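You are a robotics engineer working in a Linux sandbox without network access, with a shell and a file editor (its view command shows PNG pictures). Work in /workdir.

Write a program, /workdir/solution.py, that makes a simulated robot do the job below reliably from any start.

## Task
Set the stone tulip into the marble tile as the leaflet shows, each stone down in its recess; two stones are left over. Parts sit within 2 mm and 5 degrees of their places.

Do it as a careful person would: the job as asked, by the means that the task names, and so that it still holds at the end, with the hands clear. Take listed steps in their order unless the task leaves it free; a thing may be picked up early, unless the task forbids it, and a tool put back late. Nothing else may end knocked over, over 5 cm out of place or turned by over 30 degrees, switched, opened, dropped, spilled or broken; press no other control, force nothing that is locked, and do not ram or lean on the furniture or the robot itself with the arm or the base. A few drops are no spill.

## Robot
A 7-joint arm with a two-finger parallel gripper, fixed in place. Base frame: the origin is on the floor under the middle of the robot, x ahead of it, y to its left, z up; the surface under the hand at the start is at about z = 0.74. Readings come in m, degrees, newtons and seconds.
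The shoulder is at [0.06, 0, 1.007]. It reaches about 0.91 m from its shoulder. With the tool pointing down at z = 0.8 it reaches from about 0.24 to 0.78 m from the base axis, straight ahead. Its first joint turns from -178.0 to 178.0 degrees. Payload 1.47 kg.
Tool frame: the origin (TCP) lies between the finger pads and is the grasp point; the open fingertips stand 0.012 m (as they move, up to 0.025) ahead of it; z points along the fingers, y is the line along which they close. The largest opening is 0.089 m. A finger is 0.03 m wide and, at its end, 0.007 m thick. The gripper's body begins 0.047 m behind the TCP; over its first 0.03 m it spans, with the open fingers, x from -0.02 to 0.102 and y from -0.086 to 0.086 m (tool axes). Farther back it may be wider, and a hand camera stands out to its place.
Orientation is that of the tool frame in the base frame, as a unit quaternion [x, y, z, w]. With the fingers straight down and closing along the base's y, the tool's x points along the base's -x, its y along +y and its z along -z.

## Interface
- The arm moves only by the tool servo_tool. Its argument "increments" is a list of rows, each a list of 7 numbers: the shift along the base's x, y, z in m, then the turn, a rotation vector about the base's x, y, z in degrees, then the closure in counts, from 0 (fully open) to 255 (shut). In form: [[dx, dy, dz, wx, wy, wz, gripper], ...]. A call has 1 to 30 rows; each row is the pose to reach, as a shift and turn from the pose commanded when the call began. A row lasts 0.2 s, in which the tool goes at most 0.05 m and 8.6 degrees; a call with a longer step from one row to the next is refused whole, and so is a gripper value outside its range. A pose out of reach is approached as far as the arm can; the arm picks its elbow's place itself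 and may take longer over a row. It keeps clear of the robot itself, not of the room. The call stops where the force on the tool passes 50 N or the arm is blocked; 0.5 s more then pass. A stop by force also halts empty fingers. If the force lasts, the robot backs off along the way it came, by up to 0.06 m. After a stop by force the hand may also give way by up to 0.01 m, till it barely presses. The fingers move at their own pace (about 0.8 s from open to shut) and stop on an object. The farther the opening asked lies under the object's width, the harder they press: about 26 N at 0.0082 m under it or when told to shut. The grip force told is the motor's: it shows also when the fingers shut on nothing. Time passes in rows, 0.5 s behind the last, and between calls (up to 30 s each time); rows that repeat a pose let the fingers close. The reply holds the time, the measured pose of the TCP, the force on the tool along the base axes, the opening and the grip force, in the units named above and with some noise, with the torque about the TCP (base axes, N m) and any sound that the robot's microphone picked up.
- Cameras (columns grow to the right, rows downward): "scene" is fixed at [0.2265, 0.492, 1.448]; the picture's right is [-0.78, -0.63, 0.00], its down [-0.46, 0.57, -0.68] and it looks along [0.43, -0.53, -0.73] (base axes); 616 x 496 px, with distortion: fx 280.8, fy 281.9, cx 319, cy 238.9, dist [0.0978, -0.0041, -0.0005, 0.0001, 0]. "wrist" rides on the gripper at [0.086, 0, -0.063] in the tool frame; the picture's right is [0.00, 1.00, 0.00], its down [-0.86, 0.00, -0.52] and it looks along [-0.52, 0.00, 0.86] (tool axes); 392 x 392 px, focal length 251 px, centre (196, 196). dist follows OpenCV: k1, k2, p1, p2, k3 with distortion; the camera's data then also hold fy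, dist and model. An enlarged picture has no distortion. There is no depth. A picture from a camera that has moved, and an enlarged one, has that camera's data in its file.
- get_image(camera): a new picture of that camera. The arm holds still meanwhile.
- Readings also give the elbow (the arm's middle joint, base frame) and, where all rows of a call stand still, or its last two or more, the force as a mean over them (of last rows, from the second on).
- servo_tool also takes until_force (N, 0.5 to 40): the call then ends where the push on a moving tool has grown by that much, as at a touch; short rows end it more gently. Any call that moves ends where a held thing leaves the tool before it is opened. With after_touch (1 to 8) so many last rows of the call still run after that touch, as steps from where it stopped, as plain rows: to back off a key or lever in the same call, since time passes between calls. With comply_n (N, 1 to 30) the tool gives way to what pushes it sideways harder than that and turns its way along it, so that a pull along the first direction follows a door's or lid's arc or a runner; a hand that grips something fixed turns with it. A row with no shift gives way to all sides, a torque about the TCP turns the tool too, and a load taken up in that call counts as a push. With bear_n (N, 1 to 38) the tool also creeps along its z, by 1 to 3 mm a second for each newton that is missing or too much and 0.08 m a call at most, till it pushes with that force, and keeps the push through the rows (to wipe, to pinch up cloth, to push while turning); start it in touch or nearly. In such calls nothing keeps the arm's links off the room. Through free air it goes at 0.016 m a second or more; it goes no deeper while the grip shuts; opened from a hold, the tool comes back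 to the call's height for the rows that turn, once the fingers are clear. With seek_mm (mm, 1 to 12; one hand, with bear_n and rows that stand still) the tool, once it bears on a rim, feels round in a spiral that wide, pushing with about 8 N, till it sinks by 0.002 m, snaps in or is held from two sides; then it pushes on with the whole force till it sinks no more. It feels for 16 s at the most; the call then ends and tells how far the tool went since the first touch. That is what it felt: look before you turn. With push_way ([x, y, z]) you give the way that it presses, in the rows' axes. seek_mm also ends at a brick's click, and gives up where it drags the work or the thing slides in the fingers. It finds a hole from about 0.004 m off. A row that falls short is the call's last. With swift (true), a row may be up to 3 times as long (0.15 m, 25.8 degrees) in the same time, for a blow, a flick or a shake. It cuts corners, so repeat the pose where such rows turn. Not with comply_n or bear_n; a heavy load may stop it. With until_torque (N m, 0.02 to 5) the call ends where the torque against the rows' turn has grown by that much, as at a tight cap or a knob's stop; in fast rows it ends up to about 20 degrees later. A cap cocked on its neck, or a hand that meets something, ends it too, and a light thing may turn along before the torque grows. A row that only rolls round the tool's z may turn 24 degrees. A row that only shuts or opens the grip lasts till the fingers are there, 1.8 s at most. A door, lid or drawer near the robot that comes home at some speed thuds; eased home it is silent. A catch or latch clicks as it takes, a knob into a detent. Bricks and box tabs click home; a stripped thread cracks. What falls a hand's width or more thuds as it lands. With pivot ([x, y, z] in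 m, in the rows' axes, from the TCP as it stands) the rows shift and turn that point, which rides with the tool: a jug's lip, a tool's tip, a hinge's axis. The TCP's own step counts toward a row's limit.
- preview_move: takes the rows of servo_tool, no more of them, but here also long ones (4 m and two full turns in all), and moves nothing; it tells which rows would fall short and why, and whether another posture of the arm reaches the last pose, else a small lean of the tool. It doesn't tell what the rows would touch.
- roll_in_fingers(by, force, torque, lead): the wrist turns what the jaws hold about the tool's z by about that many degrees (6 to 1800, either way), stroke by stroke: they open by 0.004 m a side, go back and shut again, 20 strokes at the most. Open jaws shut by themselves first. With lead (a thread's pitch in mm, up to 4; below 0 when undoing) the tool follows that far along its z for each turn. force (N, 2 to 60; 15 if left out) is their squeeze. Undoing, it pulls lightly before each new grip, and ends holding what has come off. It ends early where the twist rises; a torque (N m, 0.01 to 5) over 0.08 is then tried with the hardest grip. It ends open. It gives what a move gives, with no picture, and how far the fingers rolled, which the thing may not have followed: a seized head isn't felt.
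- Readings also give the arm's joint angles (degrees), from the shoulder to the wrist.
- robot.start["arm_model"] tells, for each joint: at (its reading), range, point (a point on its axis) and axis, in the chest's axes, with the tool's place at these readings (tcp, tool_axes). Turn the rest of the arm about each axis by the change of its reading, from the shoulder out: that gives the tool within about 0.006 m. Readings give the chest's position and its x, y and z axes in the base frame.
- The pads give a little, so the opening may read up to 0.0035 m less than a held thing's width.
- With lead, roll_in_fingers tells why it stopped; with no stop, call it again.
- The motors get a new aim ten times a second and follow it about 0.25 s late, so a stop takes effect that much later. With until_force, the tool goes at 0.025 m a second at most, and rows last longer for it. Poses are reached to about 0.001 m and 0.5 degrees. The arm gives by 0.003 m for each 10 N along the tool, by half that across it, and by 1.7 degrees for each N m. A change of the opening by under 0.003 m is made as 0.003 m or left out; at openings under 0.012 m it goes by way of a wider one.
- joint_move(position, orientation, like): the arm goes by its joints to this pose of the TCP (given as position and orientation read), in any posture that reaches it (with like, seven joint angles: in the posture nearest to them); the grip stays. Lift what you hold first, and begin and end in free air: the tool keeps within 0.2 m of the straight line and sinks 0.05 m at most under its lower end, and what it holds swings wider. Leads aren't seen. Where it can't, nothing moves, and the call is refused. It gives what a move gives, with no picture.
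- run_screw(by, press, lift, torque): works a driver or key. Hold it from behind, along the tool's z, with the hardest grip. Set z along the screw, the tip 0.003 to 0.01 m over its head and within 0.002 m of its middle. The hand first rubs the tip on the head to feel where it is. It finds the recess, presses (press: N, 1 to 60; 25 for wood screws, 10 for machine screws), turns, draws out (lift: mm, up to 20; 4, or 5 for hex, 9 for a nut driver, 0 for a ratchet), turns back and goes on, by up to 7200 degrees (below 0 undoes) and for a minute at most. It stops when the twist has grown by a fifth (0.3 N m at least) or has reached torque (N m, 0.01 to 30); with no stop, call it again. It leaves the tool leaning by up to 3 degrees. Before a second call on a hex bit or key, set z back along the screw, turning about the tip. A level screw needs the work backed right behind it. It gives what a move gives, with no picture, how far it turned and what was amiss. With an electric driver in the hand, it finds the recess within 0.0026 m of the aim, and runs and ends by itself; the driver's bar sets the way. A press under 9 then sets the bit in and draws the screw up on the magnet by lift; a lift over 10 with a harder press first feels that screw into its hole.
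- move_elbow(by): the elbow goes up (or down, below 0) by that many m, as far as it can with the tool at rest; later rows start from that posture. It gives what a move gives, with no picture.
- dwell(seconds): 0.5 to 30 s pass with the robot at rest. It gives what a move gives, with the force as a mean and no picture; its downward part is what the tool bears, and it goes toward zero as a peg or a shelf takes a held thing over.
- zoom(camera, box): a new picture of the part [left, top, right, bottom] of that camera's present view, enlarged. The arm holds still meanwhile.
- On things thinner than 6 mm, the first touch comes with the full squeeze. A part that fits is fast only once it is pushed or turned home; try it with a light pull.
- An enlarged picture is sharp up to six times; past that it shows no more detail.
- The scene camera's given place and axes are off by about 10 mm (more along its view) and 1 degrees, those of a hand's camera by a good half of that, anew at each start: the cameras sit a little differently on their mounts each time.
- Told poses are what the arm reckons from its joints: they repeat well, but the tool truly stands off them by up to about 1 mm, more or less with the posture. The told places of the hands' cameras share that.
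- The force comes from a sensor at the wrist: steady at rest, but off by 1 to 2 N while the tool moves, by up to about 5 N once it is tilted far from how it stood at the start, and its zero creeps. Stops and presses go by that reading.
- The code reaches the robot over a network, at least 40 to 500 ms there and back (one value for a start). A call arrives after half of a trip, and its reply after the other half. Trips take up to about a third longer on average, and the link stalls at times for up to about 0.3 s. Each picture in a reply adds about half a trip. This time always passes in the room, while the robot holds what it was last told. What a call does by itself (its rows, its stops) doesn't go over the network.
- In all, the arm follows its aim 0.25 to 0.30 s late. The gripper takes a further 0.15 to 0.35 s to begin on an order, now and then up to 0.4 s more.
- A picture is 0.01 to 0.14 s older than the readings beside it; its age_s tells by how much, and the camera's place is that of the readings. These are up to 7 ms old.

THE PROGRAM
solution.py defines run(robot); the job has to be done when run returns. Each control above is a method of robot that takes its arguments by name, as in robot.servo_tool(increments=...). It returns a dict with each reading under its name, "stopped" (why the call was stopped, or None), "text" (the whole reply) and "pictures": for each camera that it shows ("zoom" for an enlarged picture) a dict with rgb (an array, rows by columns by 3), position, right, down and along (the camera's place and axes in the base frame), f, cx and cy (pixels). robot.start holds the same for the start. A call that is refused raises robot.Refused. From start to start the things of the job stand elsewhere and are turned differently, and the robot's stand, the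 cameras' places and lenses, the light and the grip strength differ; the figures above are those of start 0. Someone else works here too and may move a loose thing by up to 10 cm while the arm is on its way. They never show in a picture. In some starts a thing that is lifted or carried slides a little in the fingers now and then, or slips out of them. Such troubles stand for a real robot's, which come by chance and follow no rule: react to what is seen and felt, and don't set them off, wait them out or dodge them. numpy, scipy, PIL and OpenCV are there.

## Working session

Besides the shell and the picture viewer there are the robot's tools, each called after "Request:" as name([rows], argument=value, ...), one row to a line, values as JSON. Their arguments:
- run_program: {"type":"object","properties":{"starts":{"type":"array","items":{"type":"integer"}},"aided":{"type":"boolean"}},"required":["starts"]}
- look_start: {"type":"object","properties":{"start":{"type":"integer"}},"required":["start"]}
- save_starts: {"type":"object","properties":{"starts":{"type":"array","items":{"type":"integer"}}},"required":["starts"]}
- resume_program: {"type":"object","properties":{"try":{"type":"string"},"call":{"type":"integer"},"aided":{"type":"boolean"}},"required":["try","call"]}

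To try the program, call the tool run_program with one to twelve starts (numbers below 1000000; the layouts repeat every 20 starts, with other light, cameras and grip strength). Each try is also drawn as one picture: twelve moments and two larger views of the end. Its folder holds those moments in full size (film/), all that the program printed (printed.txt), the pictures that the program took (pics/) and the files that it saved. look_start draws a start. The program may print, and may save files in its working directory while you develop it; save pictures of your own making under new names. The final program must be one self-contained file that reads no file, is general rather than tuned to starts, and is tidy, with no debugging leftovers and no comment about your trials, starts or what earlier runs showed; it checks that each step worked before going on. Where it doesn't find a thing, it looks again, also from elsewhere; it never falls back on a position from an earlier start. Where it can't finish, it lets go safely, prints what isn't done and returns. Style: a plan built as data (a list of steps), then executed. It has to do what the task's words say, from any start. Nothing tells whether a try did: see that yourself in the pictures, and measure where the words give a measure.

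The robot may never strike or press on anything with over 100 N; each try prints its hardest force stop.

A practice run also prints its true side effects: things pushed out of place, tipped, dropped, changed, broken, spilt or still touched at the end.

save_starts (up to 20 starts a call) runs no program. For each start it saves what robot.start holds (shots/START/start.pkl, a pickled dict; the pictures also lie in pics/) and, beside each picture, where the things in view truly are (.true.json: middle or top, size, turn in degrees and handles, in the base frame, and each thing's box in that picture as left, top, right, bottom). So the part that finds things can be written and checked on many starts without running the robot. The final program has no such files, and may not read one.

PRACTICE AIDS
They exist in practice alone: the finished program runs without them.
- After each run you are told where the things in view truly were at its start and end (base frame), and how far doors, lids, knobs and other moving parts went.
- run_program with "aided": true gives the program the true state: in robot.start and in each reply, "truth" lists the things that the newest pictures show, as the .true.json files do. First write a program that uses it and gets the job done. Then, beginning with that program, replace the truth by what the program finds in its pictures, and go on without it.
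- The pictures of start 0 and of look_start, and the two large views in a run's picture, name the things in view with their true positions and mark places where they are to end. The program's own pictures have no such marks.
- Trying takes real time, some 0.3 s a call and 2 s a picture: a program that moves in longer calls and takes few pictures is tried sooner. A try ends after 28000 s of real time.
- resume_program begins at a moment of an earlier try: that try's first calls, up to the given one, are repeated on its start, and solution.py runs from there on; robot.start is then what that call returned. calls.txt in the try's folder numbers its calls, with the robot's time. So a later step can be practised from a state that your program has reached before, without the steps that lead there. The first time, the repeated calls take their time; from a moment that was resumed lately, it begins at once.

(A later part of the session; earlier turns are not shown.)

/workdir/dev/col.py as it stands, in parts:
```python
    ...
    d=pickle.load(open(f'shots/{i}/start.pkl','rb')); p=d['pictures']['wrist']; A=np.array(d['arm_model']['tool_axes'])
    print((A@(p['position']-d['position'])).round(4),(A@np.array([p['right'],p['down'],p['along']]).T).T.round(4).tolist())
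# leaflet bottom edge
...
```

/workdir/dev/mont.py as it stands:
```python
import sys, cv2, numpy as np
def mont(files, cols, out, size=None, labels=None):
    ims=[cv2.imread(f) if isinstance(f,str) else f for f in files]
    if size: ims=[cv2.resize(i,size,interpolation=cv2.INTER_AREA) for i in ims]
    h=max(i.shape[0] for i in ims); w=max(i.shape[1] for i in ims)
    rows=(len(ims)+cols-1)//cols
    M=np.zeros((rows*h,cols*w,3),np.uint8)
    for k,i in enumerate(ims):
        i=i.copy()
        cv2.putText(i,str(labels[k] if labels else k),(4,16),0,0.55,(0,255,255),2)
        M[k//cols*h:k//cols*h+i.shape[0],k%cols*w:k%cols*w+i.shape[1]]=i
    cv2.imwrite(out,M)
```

```bash
cd /workdir; mkdir -p src; cat > src/1_model.py <<'E'
"""Set the stone tulip into the marble tile, in the order of the leaflet.

Poses are 4x4 matrices in the base frame.  The "hand" frame is the tool frame turned upright:
z points up the fingers, x toward the wrist camera, and the jaws close along y.  A stone's frame
lies in the middle of its underside, the tile's frame in the middle of its top.
"""
from dataclasses import dataclass

import cv2
import numpy as np
from numpy.linalg import inv, norm
from scipy.ndimage import gaussian_filter1d
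from scipy.optimize import least_squares
from scipy.spatial.transform import Rotation

MM = 0.001


class Setback(Exception):
    """A step did not work out; the message says what was seen or felt."""


# ---------------------------------------------------------------- geometry

def frame(x=0.0, y=0.0, z=0.0, yaw=0.0, pitch=0.0, roll=0.0):
    """A pose from metres and degrees; positive pitch raises the x axis."""
    pose = np.eye(4)
    pose[:3, :3] = Rotation.from_euler("ZYX", [yaw, -pitch, roll], degrees=True).as_matrix()
    pose[:3, 3] = x, y, z
    return pose


def numbers(pose):
    """The six arguments of frame() that give this pose."""
    yaw, pitch, roll = Rotation.from_matrix(pose[:3, :3]).as_euler("ZYX", degrees=True)
    return np.array([*pose[:3, 3], yaw, -pitch, roll])


def apply(pose, points):
    return np.asarray(points, float) @ pose[:3, :3].T + pose[:3, 3]


def raised(pose, height):
    return frame(z=height) @ pose


def wrap(angle, period=360.0):
    return (angle + period / 2) % period - period / 2


def slant(pose):
    """Degrees between the pose's z axis and the vertical."""
    return np.degrees(np.arccos(np.clip(pose[2, 2], -1, 1)))


def turn_between(first, second):
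    """The rotation vector (degrees, base axes) that leads from one pose to another."""
    return Rotation.from_matrix(second[:3, :3] @ first[:3, :3].T).as_rotvec(degrees=True)


def at_height(outline, z):
    return np.column_stack([outline, np.broadcast_to(z, len(outline))])


def box(xs, ys, zs):
    return np.stack(np.meshgrid(xs, ys, zs), -1).reshape(-1, 3)


def mirrored(right_half):
    """An anticlockwise outline (m) from its right half (mm), listed bottom to top."""
    half = np.array(right_half, float) * MM
    return np.vstack([half, half[::-1] * [-1, 1]])


def lens(width, length):
    return mirrored([(width / 2 * (1 - 0.9 * t * t), length / 2 * t) for t in np.linspace(-1, 1, 7)])


def disc(radius):
    angles = np.radians(np.arange(-78.75, 90, 22.5))
    return mirrored(radius * np.column_stack([np.cos(angles), np.sin(angles)]))


def along_outline(outline, spacing):
    """Points spread along an outline, clear of its corners, and the outward normals there."""
    points, normals = [], []
    for start, end in zip(outline, np.roll(outline, -1, axis=0)):
        side = end - start
        count = max(1, int(norm(side) / spacing))
        points += [start + side * (k + 1) / (count + 1) for k in range(count)]
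        normals += [np.array([side[1], -side[0]]) / norm(side)] * count
    return at_height(points, 0.0), at_height(normals, 0.0)


# ---------------------------------------------------------------- the kit and the plan

@dataclass(frozen=True, eq=False)
class Kind:
    name: str
    outline: np.ndarray
    symmetry: float     # the least turn, in degrees, that maps the outline on itself
    hues: tuple         # range of its hue, in degrees
    grips: tuple        # firm grips: where the hand's origin lies (x, y in mm) and its heading


@dataclass(frozen=True)
class Step:
    name: str
    kind: Kind
    x: float            # the recess in the tile's frame, in mm and degrees
    y: float
    turn: float

    def seat(self, tile):
        """The pose of the stone when it is down in this recess."""
        return tile @ frame(self.x * MM, self.y * MM, -RECESS_DEPTH, self.turn)


STONE_HEIGHT, STONE_BEVEL = 13 * MM, 0.7 * MM
RECESS_DEPTH, RECESS_PLAY, RECESS_BEVEL = 5 * MM, 0.5 * MM, 1 * MM
TILE_OUTLINE, TILE_HEIGHT = mirrored([(120, -100), (120, 100)]), 18 * MM
LEAFLET_LEAN, LEAFLET_HEIGHT = 22.0, 0.28
ROUGH_TABLE_HEIGHT = 0.74

VASE = Kind("blue vase", mirrored([(12, -18), (22, -2), (22, 8), (16, 18)]), 360, (210, 250),
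            ((0, 0, 0), (0, 3, 90)))
LEAF = Kind("green leaf", lens(20, 58), 180, (122, 157), ((0, 0, 90),))
PETAL = Kind("red petal", lens(24, 52), 180, (-15, 19), ((0, 0, 90),))
TEARDROP = Kind("orange teardrop",
                mirrored([(3.7, -22), (9, -18), (11, -11), (10.1, -0.5), (6.6, 11), (1.1, 22)]),
                360, (20, 47), ((0, -6, 90),))
ROUND = Kind("teal round", disc(12), 22.5, (158, 195), tuple((0, 0, k * 22.5) for k in range(8)))
SQUARE = Kind("purple square", mirrored([(9, -11), (11, -9), (11, 9), (9, 11)]), 90, (255, 310),
              ((0, 0, 0), (0, 0, 90)))

PLAN = [
    Step("vase", VASE, 0, -68, 0),
    Step("left leaf", LEAF, -44, -18, 52),
    Step("right leaf", LEAF, 44, -18, -52),
    Step("middle petal", PETAL, 0, 60, 0),
    Step("left teardrop", TEARDROP, -41, 48, 24),
    Step("right teardrop", TEARDROP, 41, 48, -24),
    Step("left round", ROUND, -91, 46, 0),
    Step("right round", ROUND, 91, 46, 0),
    Step("left square", SQUARE, -84, -64, 45),
    Step("right square", SQUARE, 84, -64, 45),
]
KINDS = (VASE, LEAF, PETAL, TEARDROP, ROUND, SQUARE)


def prism(kind):
    return np.vstack([at_height(kind.outline, 0.0), at_height(kind.outline, STONE_HEIGHT)])


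# ---------------------------------------------------------------- the hand's build

FULL_OPENING = 0.0887
FINGER_HALF_WIDTH = 15 * MM
TOOL_TO_HAND = frame(roll=180)


def fingertip_drop(opening):
    """How far the fingertips stand ahead of the hand's origin at this opening."""
    return np.interp(opening / MM, [0, 22, 33, 44, 54, 68, 89],
                     [24.2, 25, 24.7, 23.5, 22.3, 19.4, 12.2]) * MM


def finger_hulls(opening):
    """Corner points that enclose each finger with its linkage, in the hand's frame."""
    tip, inner = -fingertip_drop(opening) - 1 * MM, opening / 2
    section = [(inner, tip), (inner + 11 * MM, tip), (inner, 0.045), (inner + 0.035, 0.012),
               (0.09, 0.045)]
    return [np.array([(x, side * y, z) for x in (-17 * MM, 17 * MM) for y, z in section])
            for side in (-1, 1)]

E
cat > src/2_vision.py <<'E'

# ---------------------------------------------------------------- pictures

def camera_pose(picture):
    pose = np.eye(4)
    axes = np.column_stack([picture["right"], picture["down"], picture["along"]])
    pose[:3, :3] = Rotation.from_matrix(axes).as_matrix()
    pose[:3, 3] = picture["position"]
    return pose


class View:
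    """A wrist picture, with the pose of the hand and the camera's mount on it."""

    def __init__(self, picture, hand, mount, opening):
        self.rgb = np.asarray(picture["rgb"], np.float32)
        self.focal = picture["f"]
        self.centre = np.array([picture["cx"], picture["cy"]]) - 0.5
        self.hand, self.mount, self.opening = hand, mount, opening

    @property
    def camera(self):
        return self.hand @ self.mount

    def project(self, points):
        local = apply(inv(self.camera), points)
        return self.focal * local[..., :2] / np.maximum(local[..., 2:], 0.01) + self.centre

    def on_plane(self, pixels, height):
        """Where the rays through these pixels meet a level plane."""
        camera = self.camera
        rays = at_height((np.atleast_2d(pixels) - self.centre) / self.focal, 1.0) @ camera[:3, :3].T
        return camera[:3, 3] + rays * (height - camera[2, 3]) / np.minimum(rays[:, 2:], -0.05)

    def open_pixels(self, hidden=()):
        """1 where the picture is covered neither by a finger nor by a given convex body."""
        mask = np.ones(self.rgb.shape[:2], np.uint8)
        for body in hidden:
            corners = cv2.convexHull(np.round(self.project(body)).astype(np.int32))
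            cv2.fillConvexPoly(mask, corners, 0)
            cv2.polylines(mask, [corners], True, 0, 5)
        return mask

    def fingers(self):
        return [apply(self.hand, hull) for hull in finger_hulls(self.opening)]

    def sample(self, image, pixels):
        return cv2.remap(image, pixels.astype(np.float32), None, cv2.INTER_LINEAR)

    def hsv(self):
        return cv2.cvtColor(cv2.GaussianBlur(self.rgb, (0, 0), 0.7) / 255, cv2.COLOR_RGB2HSV)


class Grid:
    """A level raster: rows run along the base's y, columns along its x."""

    def __init__(self, corner, size, cell):
        self.corner, self.cell = np.array(corner, float), cell
        self.shape = (int(size[1] / cell), int(size[0] / cell))

    def points(self, height):
        rows, columns = np.indices(self.shape)
        return np.dstack([self.place(np.dstack([columns, rows])), np.full(self.shape, height)])

    def place(self, cells):
        return self.corner + np.asarray(cells) * self.cell

    def cells(self, points):
        return np.round((np.asarray(points)[..., :2] - self.corner) / self.cell).astype(np.int32)

    def read(self, raster, points):
        cells = np.clip(self.cells(points), 0, [self.shape[1] - 1, self.shape[0] - 1])
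        return raster[cells[..., 1], cells[..., 0]]

    def fill(self, raster, points, value):
        cv2.fillConvexPoly(raster, cv2.convexHull(self.cells(points)), value)


# ---------------------------------------------------------------- fitting a model to edges

def stone_edges(kind, sunk=0.0):
    """The edges of a stone that a camera at `eye` (stone frame) sees: points and normals."""
    points, normals = along_outline(kind.outline, 1.6 * MM)
    up = np.array([0.0, 0.0, 1.0])

    def visible(eye):
        sight = eye - points
        sight /= norm(sight, axis=1, keepdims=True)
        facing = np.sum(sight * normals, axis=1)
        bevel_hidden = (facing + sight[:, 2] < 0)[:, None]
        top = points + up * STONE_HEIGHT - STONE_BEVEL * np.where(bevel_hidden, normals, up)
        wall = (facing > 0.2) & (sunk == 0)
        return np.vstack([top, points[wall] + up * STONE_BEVEL]), np.vstack([normals, normals[wall]])
    return visible


def tile_edges(empty_steps):
    """The tile's rim and its empty recesses; the normals point away from the white marble."""
    rim, rim_normals = along_outline(TILE_OUTLINE, 5 * MM)
    points, normals = [np.zeros((0, 3))], [np.zeros((0, 3))]
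    for step in empty_steps:
        pose = frame(step.x * MM, step.y * MM, 0, step.turn)
        outline, outward = along_outline(step.kind.outline, 3 * MM)
        points.append(apply(pose, outline + RECESS_PLAY * outward))
        normals.append(outward @ pose[:3, :3].T)
    points, normals = np.vstack(points), np.vstack(normals)
    up = np.array([0.0, 0.0, 1.0])

    def visible(eye):
        bevel_hidden = (np.sum((eye - points) * (up - normals), axis=1) < 0)[:, None]
        brink = points + RECESS_BEVEL * np.where(bevel_hidden, normals, -up)
        return np.vstack([rim, brink]), np.vstack([rim_normals, -normals])
    return visible


def edge_candidates(view, mask, model, pose, reach, bright_inside):
    """Search across each visible model edge for steps in the picture.

    Gives, for each edge point, how it moves with the six numbers of the pose, and the offsets
    and strengths of the four clearest steps.  Offsets are in metres across the line of sight.
    """
    local, normals = model(apply(inv(pose), view.camera[:3, 3]))
    points = apply(pose, local)
    pixels = view.project(points)
    ahead = view.project(apply(pose, local + np.cross([0, 0, 0.5 * MM], normals))) - pixels
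    across = np.column_stack([ahead[:, 1], -ahead[:, 0]]) / norm(ahead, axis=1, keepdims=True)
    outward = view.project(apply(pose, local + normals * MM)) - pixels
    across *= np.where(np.sum(across * outward, axis=1, keepdims=True) < 0, -1, 1)
    pixel_size = apply(inv(view.camera), points)[:, 2] / view.focal
    seen = view.sample(mask, pixels[None])[0] > 0
    seen &= np.all((pixels > 3) & (pixels < np.array(mask.shape[::-1]) - 4), axis=1)
    if not seen.any():
        return np.zeros((0, 6)), np.zeros((0, 4)), np.zeros((0, 4)), np.zeros(0)
    local, pixels, ahead, across, pixel_size = (a[seen] for a in (local, pixels, ahead, across, pixel_size))

    span = int(reach / np.median(pixel_size)) + 5
    offsets = np.arange(-span, span + 0.1, 0.5)
    lines = pixels[:, None] + offsets[:, None] * across[:, None]
    lines = np.clip(lines, 0, np.array(mask.shape[::-1]) - 1)
    profile = np.mean([view.sample(view.rgb, np.clip(lines + k * ahead[:, None], 0, len(mask) - 1))
                       for k in (-1, -0.5, 0, 0.5, 1)], axis=0)
    slope = 2 * gaussian_filter1d(profile, 1.6, axis=1, order=1, mode="nearest")
    change = np.maximum(-slope.mean(2), 0) if bright_inside else norm(slope, axis=2) / np.sqrt(3)
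    level = gaussian_filter1d(profile.mean(2), 5, axis=1, mode="nearest") + 20

    before, here, after = change[:, :-2], change[:, 1:-1], change[:, 2:]
    contrast = np.where((here > before) & (here >= after), here / level[:, 1:-1], 0)
    where = offsets[1:-1] + 0.25 * (after - before) / np.maximum(2 * here - before - after, 1e-6)
    best = np.argsort(-contrast, axis=1)[:, :4]
    contrast, where = (np.take_along_axis(a, best, axis=1) for a in (contrast, where))
    faint = 0.07 if bright_inside else 0.035
    strength = contrast ** 2 / (contrast ** 2 + faint ** 2)

    motion = np.column_stack([
        np.sum((view.project(apply(pose @ frame(*nudge), local)) - pixels) * across, axis=1) / nudge.sum()
        for nudge in np.diag([1e-4] * 3 + [0.05] * 3)])
    return motion * pixel_size[:, None], where * pixel_size[:, None], strength, pixel_size


@dataclass
class Fit:
    pose: np.ndarray
    support: float      # the share of the visible model edges that the pictures confirm


def fit_edges(sights, model, guess, spread, reach, bright_inside=False, starts=40):
    """Move a model from `guess` onto the edges in the pictures.

    `sights` pairs views with masks of their usable pixels; `spread` tells how far each of the
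    six numbers of the pose may plausibly be off, and `reach` how far the edges may be.
    """
    spread = np.array(spread, float) * [MM, MM, MM, 1, 1, 1]
    scatter = np.random.default_rng(0).normal(size=(starts, 6)) * np.arange(starts)[:, None].clip(0, 1)
    pose, support = guess, 0.0
    for search, trials in ((reach, scatter), (reach / 3, scatter[:starts // 4 + 1] / 4), (MM, scatter[:1])):
        found = [edge_candidates(view, mask, model, pose, search, bright_inside) for view, mask in sights]
        motion, offsets, strength, pixel_size = (np.concatenate(a) for a in zip(*found))
        if len(motion) < 15:
            return Fit(guess, 0.0)
        motion = motion * spread
        tolerance = np.hypot(0.25 * MM, 0.5 * pixel_size)
        trust = 16 / len(motion) / (0.5 * tolerance) ** 2
        drift = numbers(inv(guess) @ pose) / spread
        steps = trials.copy()
        for width in np.r_[np.geomspace(search / 4, 0.05 * MM, 9), 0, 0]:
            gaps = offsets - (steps @ motion.T)[..., None]
            match = strength * np.exp(-0.5 * gaps ** 2 / (tolerance[:, None] ** 2 + width ** 2))
            gaps = np.take_along_axis(gaps, match.argmax(2)[..., None], axis=2)[..., 0]
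            match = match.max(2)
            weighted = (match * trust)[..., None] * motion
            normal = weighted.transpose(0, 2, 1) @ motion + np.eye(6)
            pull = np.sum(weighted * gaps[..., None], axis=1) - (steps + drift)
            steps += np.linalg.solve(normal, pull[..., None])[..., 0]
        best = np.argmax(match.mean(1) - 0.004 * np.sum((steps + drift) ** 2, axis=1))
        pose, support = pose @ frame(*steps[best] * spread), match[best].mean()
    return Fit(pose, support)


# ---------------------------------------------------------------- finding things

def spot_tile(view, height):
    """The level pose at which the tile's pattern matches the picture best, and the match."""
    cell = 3 * MM
    grid = Grid(view.camera[:2, 3] - 0.6, (1.2, 1.2), cell)
    whiteness = cv2.GaussianBlur(view.rgb.min(2), (0, 0), 0.8)
    pixels = view.project(grid.points(height))
    usable = view.sample(view.open_pixels(view.fingers()), pixels) > 0
    flat = np.where(usable, view.sample(whiteness, pixels), np.median(whiteness)).astype(np.float32)
    flat += np.random.default_rng(0).normal(0, 2, flat.shape).astype(np.float32)
    stamp = Grid((-0.165, -0.165), (0.333, 0.333), cell)
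    best = (-1.0, None)
    for yaw in range(0, 360, 4):
        pattern = np.zeros(stamp.shape, np.float32)
        stamp.fill(pattern, apply(frame(yaw=yaw), at_height(TILE_OUTLINE, 0.0)), 1.0)
        for step in PLAN:
            stamp.fill(pattern, apply(step.seat(frame(yaw=yaw)), prism(step.kind)), -1.0)
        _, score, _, corner = cv2.minMaxLoc(cv2.matchTemplate(flat, pattern, cv2.TM_CCOEFF_NORMED))
        if score > best[0]:
            best = (score, frame(*(grid.place(corner) - stamp.corner), height, yaw))
    return Fit(best[1], best[0])


def has_colour(hsv, kind):
    low, high = kind.hues
    return ((hsv[..., 0] - low) % 360 < high - low) & (hsv[..., 1] > (0.36 if kind is LEAF else 0.25))


def has_table_colour(hsv):
    return (hsv[..., 0] > 75) & (hsv[..., 0] < 185) & (hsv[..., 1] > 0.06) & (hsv[..., 1] < 0.36)


def outline_area(kind):
    return cv2.contourArea((kind.outline / MM).astype(np.float32)) * MM ** 2


def spot_stones(view, kind, height):
    """Patches of a kind's colour and about its size: middle, likeness and pixel mask of each."""
    hsv = view.hsv()
    usable = view.open_pixels(view.fingers())
    lit = hsv[..., 2] > 0.55 * np.median(hsv[..., 2][usable > 0])
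    patches = (has_colour(hsv, kind) & lit).astype(np.uint8) & usable
    patches = cv2.morphologyEx(patches, cv2.MORPH_OPEN, np.ones((2, 2)))
    spots = []
    for contour in cv2.findContours(patches, cv2.RETR_EXTERNAL, cv2.CHAIN_APPROX_NONE)[0]:
        if len(contour) < 12:
            continue
        flat = (view.on_plane(contour[:, 0], height)[:, :2] / MM).astype(np.float32)
        moments = cv2.moments(flat)
        size = moments["m00"] * MM ** 2 / outline_area(kind)
        if not 0.3 < size < 2.6 or max(cv2.minAreaRect(flat)[1]) > 85:
            continue
        patch = cv2.drawContours(np.zeros_like(patches), [contour], 0, 1, -1)
        middle = np.array([moments["m10"], moments["m01"]]) / moments["m00"] * MM
        spots.append((middle, patch))
    return spots


def fit_loose_stone(view, kind, middle, floor):
    """The pose of a stone that lies flat near `middle` at height `floor`, turned any way."""
    sights = [(view, view.open_pixels(view.fingers()))]
    model = stone_edges(kind)
    eye = view.camera[:3, 3]
    count = int(np.ceil(kind.symmetry / 15))
    fits = []
    for yaw in np.arange(count) * kind.symmetry / count:
        pose = frame(*middle, floor, yaw)
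        pose[:2, 3] += middle - apply(pose, prism(kind)).mean(0)[:2]
        fits.append(fit_edges(sights, model, pose, (2, 2, 1, 5, 0.3, 0.3), 6 * MM, starts=16))
    best = max(fits, key=lambda fit: fit.support)
    return fit_edges(sights, model, frame(*best.pose[:2, 3], floor, numbers(best.pose)[3]),
                     (2, 2, 1, 5, 0.3, 0.3), 3 * MM)

E
cat > dev/off.py <<'E'
import sys,glob,pickle,json,time
for f in sorted(glob.glob('/workdir/src/[0-8]*.py')): exec(compile(open(f).read(),f,'exec'))
sys.path.insert(0,'/workdir/dev')
from mont import mont
np.set_printoptions(precision=2,suppress=True,linewidth=170)
NOM=TOOL_TO_HAND@camera_pose(dict(right=[0,1,0],down=[-.856,0,-.5172],along=[-.5172,0,.856],position=[.086,-.0008,-.0629]))
def show(T): return (numbers(T)*[1e3,1e3,1e3,1,1,1]).round(2)
def draw(view,items,scale=1,mask=None):
    im=(255*(view.rgb[...,::-1]/255)**0.7).astype(np.uint8).copy()
    if mask is not None: im[...,2]=np.where(mask>0,im[...,2],np.minimum(im[...,2].astype(int)+40,255))
    im=cv2.resize(im,None,fx=scale,fy=scale,interpolation=cv2.INTER_CUBIC)
    for model,pose,col in items:
        p,_=model(apply(inv(pose),view.camera[:3,3]))
        for u in (view.project(apply(pose,p))+.5)*scale-.5:
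            if np.abs(u).max()<5000: cv2.circle(im,tuple(int(x) for x in np.round(u*16)),12,col,-1,cv2.LINE_AA,4)
    return im
E
cat > dev/t1.py <<'E'
exec(open('/workdir/dev/off.py').read())
L=pickle.load(open('runs/004_start0/log.pkl','rb'))
V=[View(l['pic'],camera_pose(l['pic'])@inv(NOM),NOM,.0887) for l in L[:8]]
model=tile_edges(PLAN); rel=[]
for v in V:
    t0=time.time(); s=spot_tile(v,0.758); t1=time.time()
    m=v.open_pixels(v.fingers())
    f=fit_edges([(v,m)],model,s.pose,(4,4,4,2,1,1),10*MM,True)
    f=fit_edges([(v,m)],model,f.pose,(4,4,4,2,2,2),2*MM,True)
    print(show(s.pose),round(s.support,2),show(f.pose),round(f.support,2),round(t1-t0,2),round(time.time()-t1,2))
    rel.append(inv(v.camera)@f.pose)
C=at_height(TILE_OUTLINE,0.)
def res(x): return np.concatenate([(apply(v.hand@NOM@frame(*x[:6])@r,C)-apply(frame(*x[6:]),C)).ravel() for v,r in zip(V,rel)])/MM
s=least_squares(res,np.r_[np.zeros(6),.625,.242,.758,-87],x_scale=[MM]*3+[1]*3+[MM]*3+[1])
print(s.x[:3]/MM,s.x[3:6],s.x[6:9]/MM,s.x[9],s.fun.reshape(-1,4,3).mean(1),s.fun.std())
M=NOM@frame(*s.x[:6]); tile=frame(*s.x[6:])
L=pickle.load(open('runs/005_start0/log.pkl','rb')); ims=[]; lab=[]
K=dict(vase=(VASE,.036,.0575,0),leaf=(LEAF,.02,.033,90),square=(SQUARE,.022,.0345,0))
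for l in L[:-1]:
    n,t=l['tag'].split('_'); kind,w,wo,hd=K[n]
    v=View(l['pic'],camera_pose(l['pic'])@inv(NOM),M,wo if t in('hover','hoverz','done') else w); t0=time.time()
    if t=='hoverz':
        sp=spot_stones(v,kind,.75); f=fit_loose_stone(v,kind,sp[0][0],tile[2,3]-.018); print(l['tag'],sp[0][0]/MM,show(f.pose),round(f.support,2),round(time.time()-t0,2)); loose=f.pose
        ims.append(draw(v,[(stone_edges(kind),f.pose,(0,255,255))],mask=v.open_pixels(v.fingers())))
    elif t in('grip','highz','lowz'):
        if t=='grip': g=inv(v.hand)@loose; print('   expected',show(g))
        m=np.ones((392,392),np.uint8)
        f=fit_edges([(v,m)],stone_edges(kind),v.hand@g,(2,2,2,4,4,2),5*MM); print(l['tag'],show(inv(v.hand)@f.pose),round(f.support,2))
        ims.append(draw(v,[(stone_edges(kind),f.pose,(0,255,255))]))
    elif t in('high','low'):
        m=v.open_pixels(v.fingers()+[apply(v.hand@g,prism(kind))]); model=tile_edges(PLAN[dict(vase=0,leaf=1,square=2)[n]:])
        f=fit_edges([(v,m)],model,tile,(2,2,1,.5,.2,.2),4*MM,True); print('  tile',l['tag'],show(f.pose),round(f.support,2))
        if t=='low': continue
        ims.append(draw(v,[(model,f.pose,(0,0,255))],mask=m))
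    else: continue
    lab.append(l['tag'])
mont(ims,5,'v/a.png',labels=lab)
E
python dev/t1.py
```

```text
[619.8 246.4 758.  -88.   -0.    0. ] 0.77 [620.65 247.85 758.96 -88.12  -0.33   0.53] 0.89 0.2 0.07
[618.2 240.  758.  -88.   -0.    0. ] 0.82 [617.34 241.13 759.06 -88.13  -0.63   0.04] 0.91 0.19 0.08
[621.5 235.8 758.  -88.   -0.    0. ] 0.74 [621.65 234.56 759.07 -88.1   -0.42  -0.52] 0.89 0.18 0.08
[625.3 232.6 758.  -88.   -0.    0. ] 0.85 [623.93 234.14 760.71 -88.18  -0.46  -0.53] 0.88 0.18 0.07
[618.7 236.8 758.  -88.   -0.    0. ] 0.85 [618.09 238.99 761.05 -88.17  -0.56  -0.05] 0.88 0.18 0.07
[625.3 250.1 758.  -88.   -0.    0. ] 0.81 [625.25 249.   760.08 -88.19   0.14   0.44] 0.89 0.19 0.08
[631.4 245.7 758.  -88.   -0.    0. ] 0.85 [631.41 245.32 760.44 -88.14   0.54  -0.01] 0.87 0.19 0.08
[618.9 246.1 758.  -88.   -0.    0. ] 0.73 [620.35 247.57 758.67 -88.12  -0.37   0.52] 0.88 0.19 0.07
[ 5.07 -6.7   1.23] [-0.67 -0.32 -0.56] [625.07 241.53 757.76] -87.43571989494575 [[ 0.14 -0.    0.01]
 [ 0.07 -0.07  0.11]
 [ 0.16 -0.06  0.07]
 [-0.11 -0.22 -0.12]
 [-0.26  0.19  0.2 ]
 [ 0.11 -0.05 -0.01]
 [-0.2   0.31  0.03]
 [ 0.1  -0.09 -0.3 ]] 0.1818299500224226
vase_hoverz [448.23 325.35] [449.47 325.69 739.04  45.2   -0.06   0.  ] 0.86 0.26
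   expected [ -0.54  -0.16 -31.73   0.27  -0.21   0.08]
vase_grip [ -1.79   0.25 -32.72   0.26  -1.19  -0.03] 0.88
  tile vase_high [625.45 241.64 757.76 -87.49  -0.    -0.04] 0.82
vase_highz [ -1.61   0.3  -32.62   0.1   -0.91   0.05] 0.85
  tile vase_low [625.55 241.89 757.57 -87.47  -0.04  -0.04] 0.82
vase_lowz [ -1.44   0.28 -32.49   0.24  -0.88  -0.02] 0.85
leaf_hoverz [621.04  25.34] [621.49  25.64 740.12  75.3   -0.     0.05] 0.77 0.13
   expected [ -0.5   -0.04 -30.65  90.1   -0.02   0.  ]
leaf_grip [ -1.34   0.25 -32.22  90.1    0.2    0.75] 0.78
  tile leaf_high [624.65 241.65 757.32 -87.45  -0.03  -0.08] 0.81
leaf_highz [ -0.77   0.21 -31.64  90.11   0.23   0.24] 0.85
  tile leaf_low [625.11 241.54 757.29 -87.35   0.06  -0.09] 0.77
leaf_lowz [ -0.89   0.26 -31.94  90.05   0.32   0.23] 0.82
square_hoverz [572.52 -28.07] [573.88 -28.06 739.99  -7.45  -0.17   0.  ] 0.82 0.06
   expected [  0.76   0.14 -30.82   0.44  -0.23   0.  ]
square_grip [ -1.6    0.28 -33.29   0.39  -1.57  -0.03] 0.78
  tile square_high [624.66 241.79 757.35 -87.31  -0.03  -0.07] 0.82
square_highz [ -1.32   0.23 -33.11   0.4   -1.16  -0.56] 0.85
  tile square_low [624.92 241.88 757.52 -87.41   0.07  -0.05] 0.85
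square_lowz [  3.48  -0.43 -29.29  -0.7    4.99   0.86] 0.81
```

View /workdir/v/a.png

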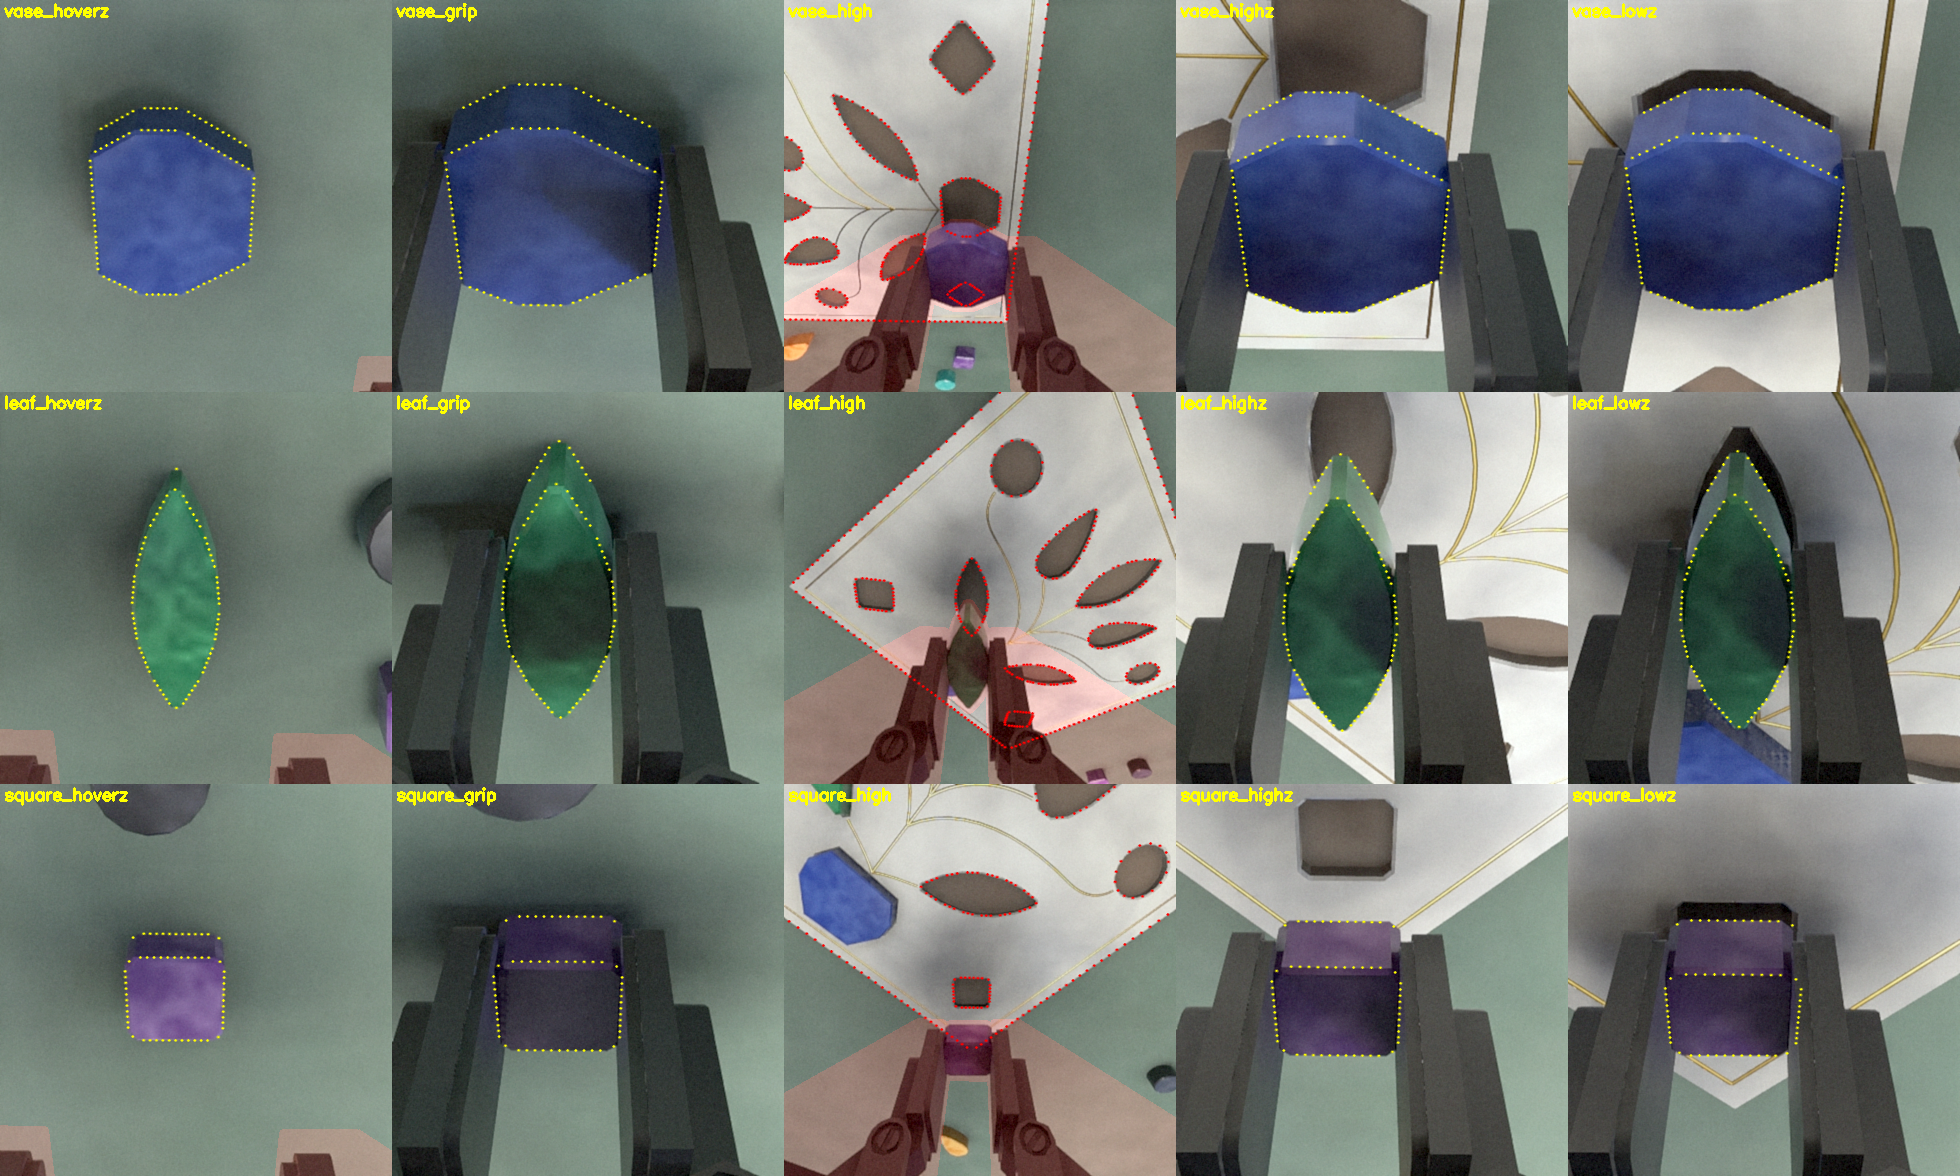

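```bash
cd /workdir; cat > dev/t2.py <<'E'
exec(open('/workdir/dev/off.py').read())
import matplotlib; matplotlib.use('Agg'); import matplotlib.pyplot as plt
M=NOM@frame(5.07e-3,-6.7e-3,1.23e-3,-.67,-.32,-.56)
L={l['tag']:l for l in pickle.load(open('runs/005_start0/log.pkl','rb'))}
fig,ax=plt.subplots(4,3,figsize=(16,11))
for j,(n,kind,hl,x0,z0) in enumerate([('vase',VASE,22,-.54,-31.),('square',SQUARE,11,0.76,-30.7),('leaf',LEAF,29,-.5,-30.5)]):
    for t in('grip','highz','lowz'):
        v=View(L[n+'_'+t]['pic'],np.eye(4),M,.02)
        s=np.linspace(-3,16,200); 
        ys=np.linspace(-.5,.5,9)*(1 if n=='leaf' else 6)+(3 if n=='vase' else 0)
        P=np.array([[[x0+hl,y,z0+z] for z in s] for y in ys])*MM
        ax[0,j].plot(s,v.sample(v.rgb,v.project(P)).mean((0,2)),label=t); ax[0,j].set_ylim(10,110)
        s=np.linspace(9,17,200); P=np.array([[[x0-hl,y,z0+z] for z in s] for y in ys])*MM
        ax[1,j].plot(s,v.sample(v.rgb,v.project(P)).mean((0,2)))
        w=dict(vase=18,square=11,leaf=10)[n]
        for k,sg in((2,1),(3,-1)):
            s=np.linspace(w-4,w+3,200); P=np.array([[[x,sg*y,z0+12.5] for y in s] for x in np.linspace(-1,1,15)*(1 if n=='leaf' else 6)])*MM
            ax[k,j].plot(s,v.sample(v.rgb,v.project(P)).mean((0,2)))
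    ax[0,j].legend(); ax[0,j].set_title(n)
for a in ax.ravel(): a.grid()
plt.tight_layout(); plt.savefig('v/a.png',dpi=80)
E
python dev/t2.py
```

```text
Traceback (most recent call last):
  File "/workdir/dev/t2.py", line 2, in <module>
    import matplotlib; matplotlib.use('Agg'); import matplotlib.pyplot as plt
    ^^^^^^^^^^^^^^^^^
ModuleNotFoundError: No module named 'matplotlib'
```

View /workdir/v/a.png

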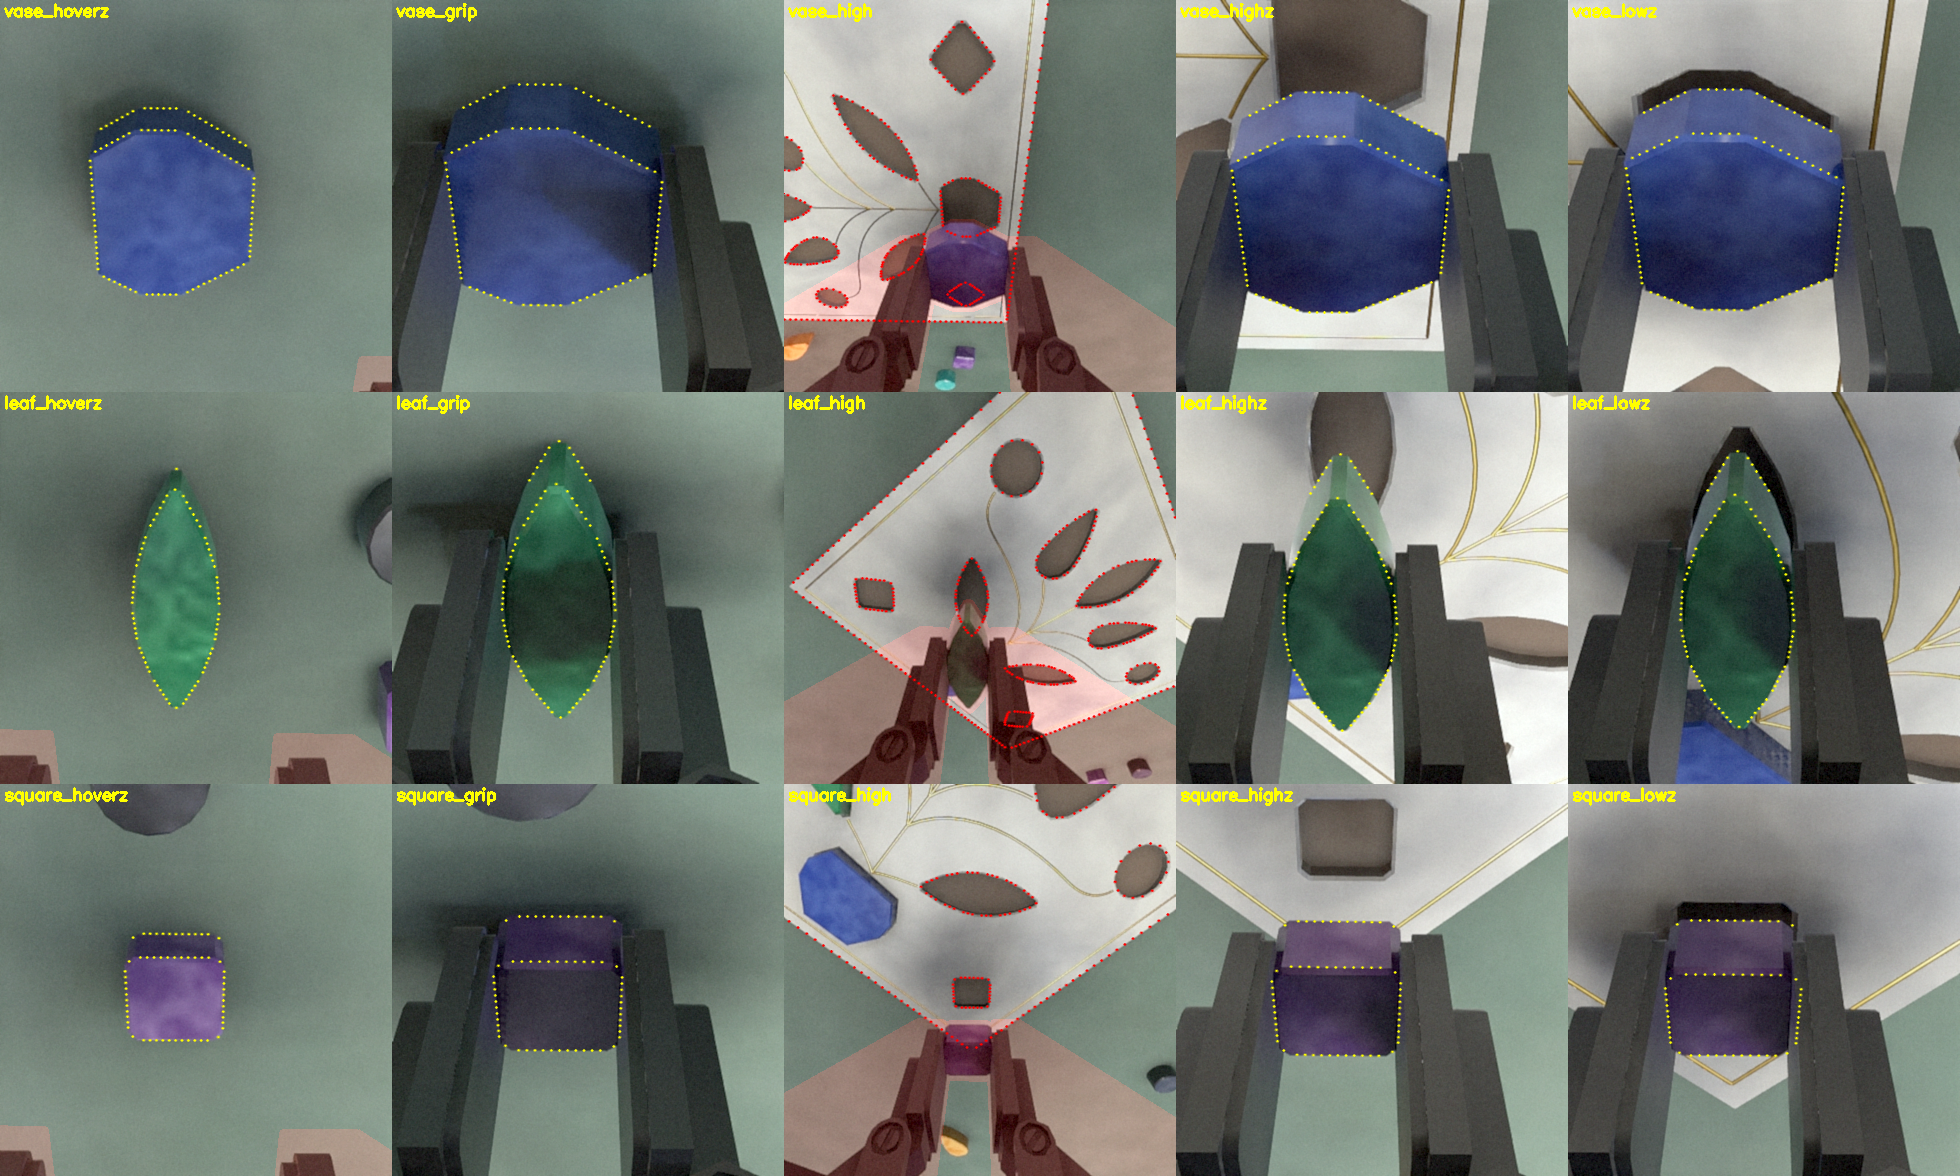

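```bash
cd /workdir; cat > dev/t2.py <<'E'
exec(open('/workdir/dev/off.py').read())
from scipy.signal import find_peaks
M=NOM@frame(5.07e-3,-6.7e-3,1.23e-3,-.67,-.32,-.56)
L={l['tag']:l for l in pickle.load(open('runs/005_start0/log.pkl','rb'))}
def pk(v,P,s):
    p=v.sample(v.rgb,v.project(P*MM)).mean(0); d=gaussian_filter1d(p,2,axis=0,order=1)/(s[1]-s[0]); m=norm(d,axis=1)
    return ' '.join(f'{s[i]:.2f}({np.sign(d[i].sum())*m[i]:.0f})' for i in find_peaks(m,height=14,prominence=8)[0])
for j,(n,kind,hl,x0,z0) in enumerate([('vase',VASE,22,-.54,-31.),('square',SQUARE,11,0.76,-30.7),('leaf',LEAF,29,-.5,-30.5)]):
    for t in('grip','highz','lowz'):
        v=View(L[n+'_'+t]['pic'],np.eye(4),M,.02)
        s=np.linspace(-3,17,400); 
        ys=np.linspace(-.5,.5,19)*(1 if n=='leaf' else 6)+(3 if n=='vase' else 0)
        print(n,t,'near',pk(v,np.array([[[x0+hl,y,z0+z] for z in s] for y in ys]),s),end=' ')
        s=np.linspace(9,17,160); print('far',pk(v,np.array([[[x0-hl,y,z0+z] for z in s] for y in ys]),s),end=' ')
        w=dict(vase=18,square=11,leaf=10)[n]
        for sg in(1,-1):
            s=np.linspace(w-3,w+2,100); print('side',pk(v,np.array([[[x,sg*y,z0+12.] for y in s] for x in np.linspace(-1,1,25)*(1 if n=='leaf' else 6)]),s),end=' ')
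        print()
E
python dev/t2.py
```

```text
vase grip near 0.06(-27) 11.39(94) 13.09(-17) far 11.87(147) side 15.91(-17) 17.42(-62) 17.78(113) side 16.97(-23) 17.37(104) 19.70(-16) 
vase highz near 0.01(152) 11.39(34) 13.24(-121) far 11.82(667) 16.80(-267) side 17.53(-48) 17.88(32) side 17.02(-62) 17.37(84) 18.89(18) 
vase lowz near -0.04(156) 11.49(89) 13.19(-143) far 11.87(392) 12.52(-17) 13.93(16) 16.55(15) side 17.53(-59) 17.88(35) side 17.02(-49) 17.37(106) 
square grip near -2.80(-20) 0.21(38) 11.44(32) 13.19(-52) far 11.77(217) side 8.96(-18) 10.27(-32) 10.68(103) side 10.02(-61) 10.37(143) 11.43(-40) 
square highz near 0.26(-306) 5.22(-15) 11.59(-111) 13.19(-97) 13.69(15) far 11.77(255) side 10.37(-55) 10.73(119) side 9.92(-30) 10.32(150) 11.33(18) 
square lowz near 0.11(134) 11.59(-16) 13.19(-103) far 11.72(384) 12.27(-15) 15.44(-38) side 10.37(-57) 10.73(131) side 9.92(-32) 10.32(151) 11.69(-20) 
leaf grip near -2.30(-22) -1.05(-38) -0.19(-46) 3.92(18) 6.82(17) 9.53(15) 11.54(133) 12.49(14) 13.39(-82) 14.09(22) 15.20(16) 16.15(18) 16.80(-19) far 10.06(16) 10.66(-16) 11.72(129) 15.89(-16) 16.40(21) side 7.86(-15) 8.67(-34) 9.42(100) 10.48(18) 11.90(-20) side 8.82(-29) 9.17(116) 10.08(-53) 
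leaf highz near 0.31(42) 6.62(16) 11.04(18) 11.64(-111) 13.39(-25) far 11.67(637) 12.57(-25) 13.88(-181) 14.79(208) side 9.07(-28) 9.47(106) side 7.86(-15) 8.16(14) 8.62(-32) 9.17(68) 9.98(64) 11.29(-18) 11.85(14) 
leaf lowz near -0.39(-21) 0.21(99) 6.72(17) 11.29(23) 11.89(-24) 13.34(-43) far 9.55(17) 9.96(-16) 11.82(-53) 13.53(20) 15.24(51) side 9.07(-18) 9.53(92) 11.90(-19) side 8.77(-34) 9.12(87) 10.08(-18) 
```

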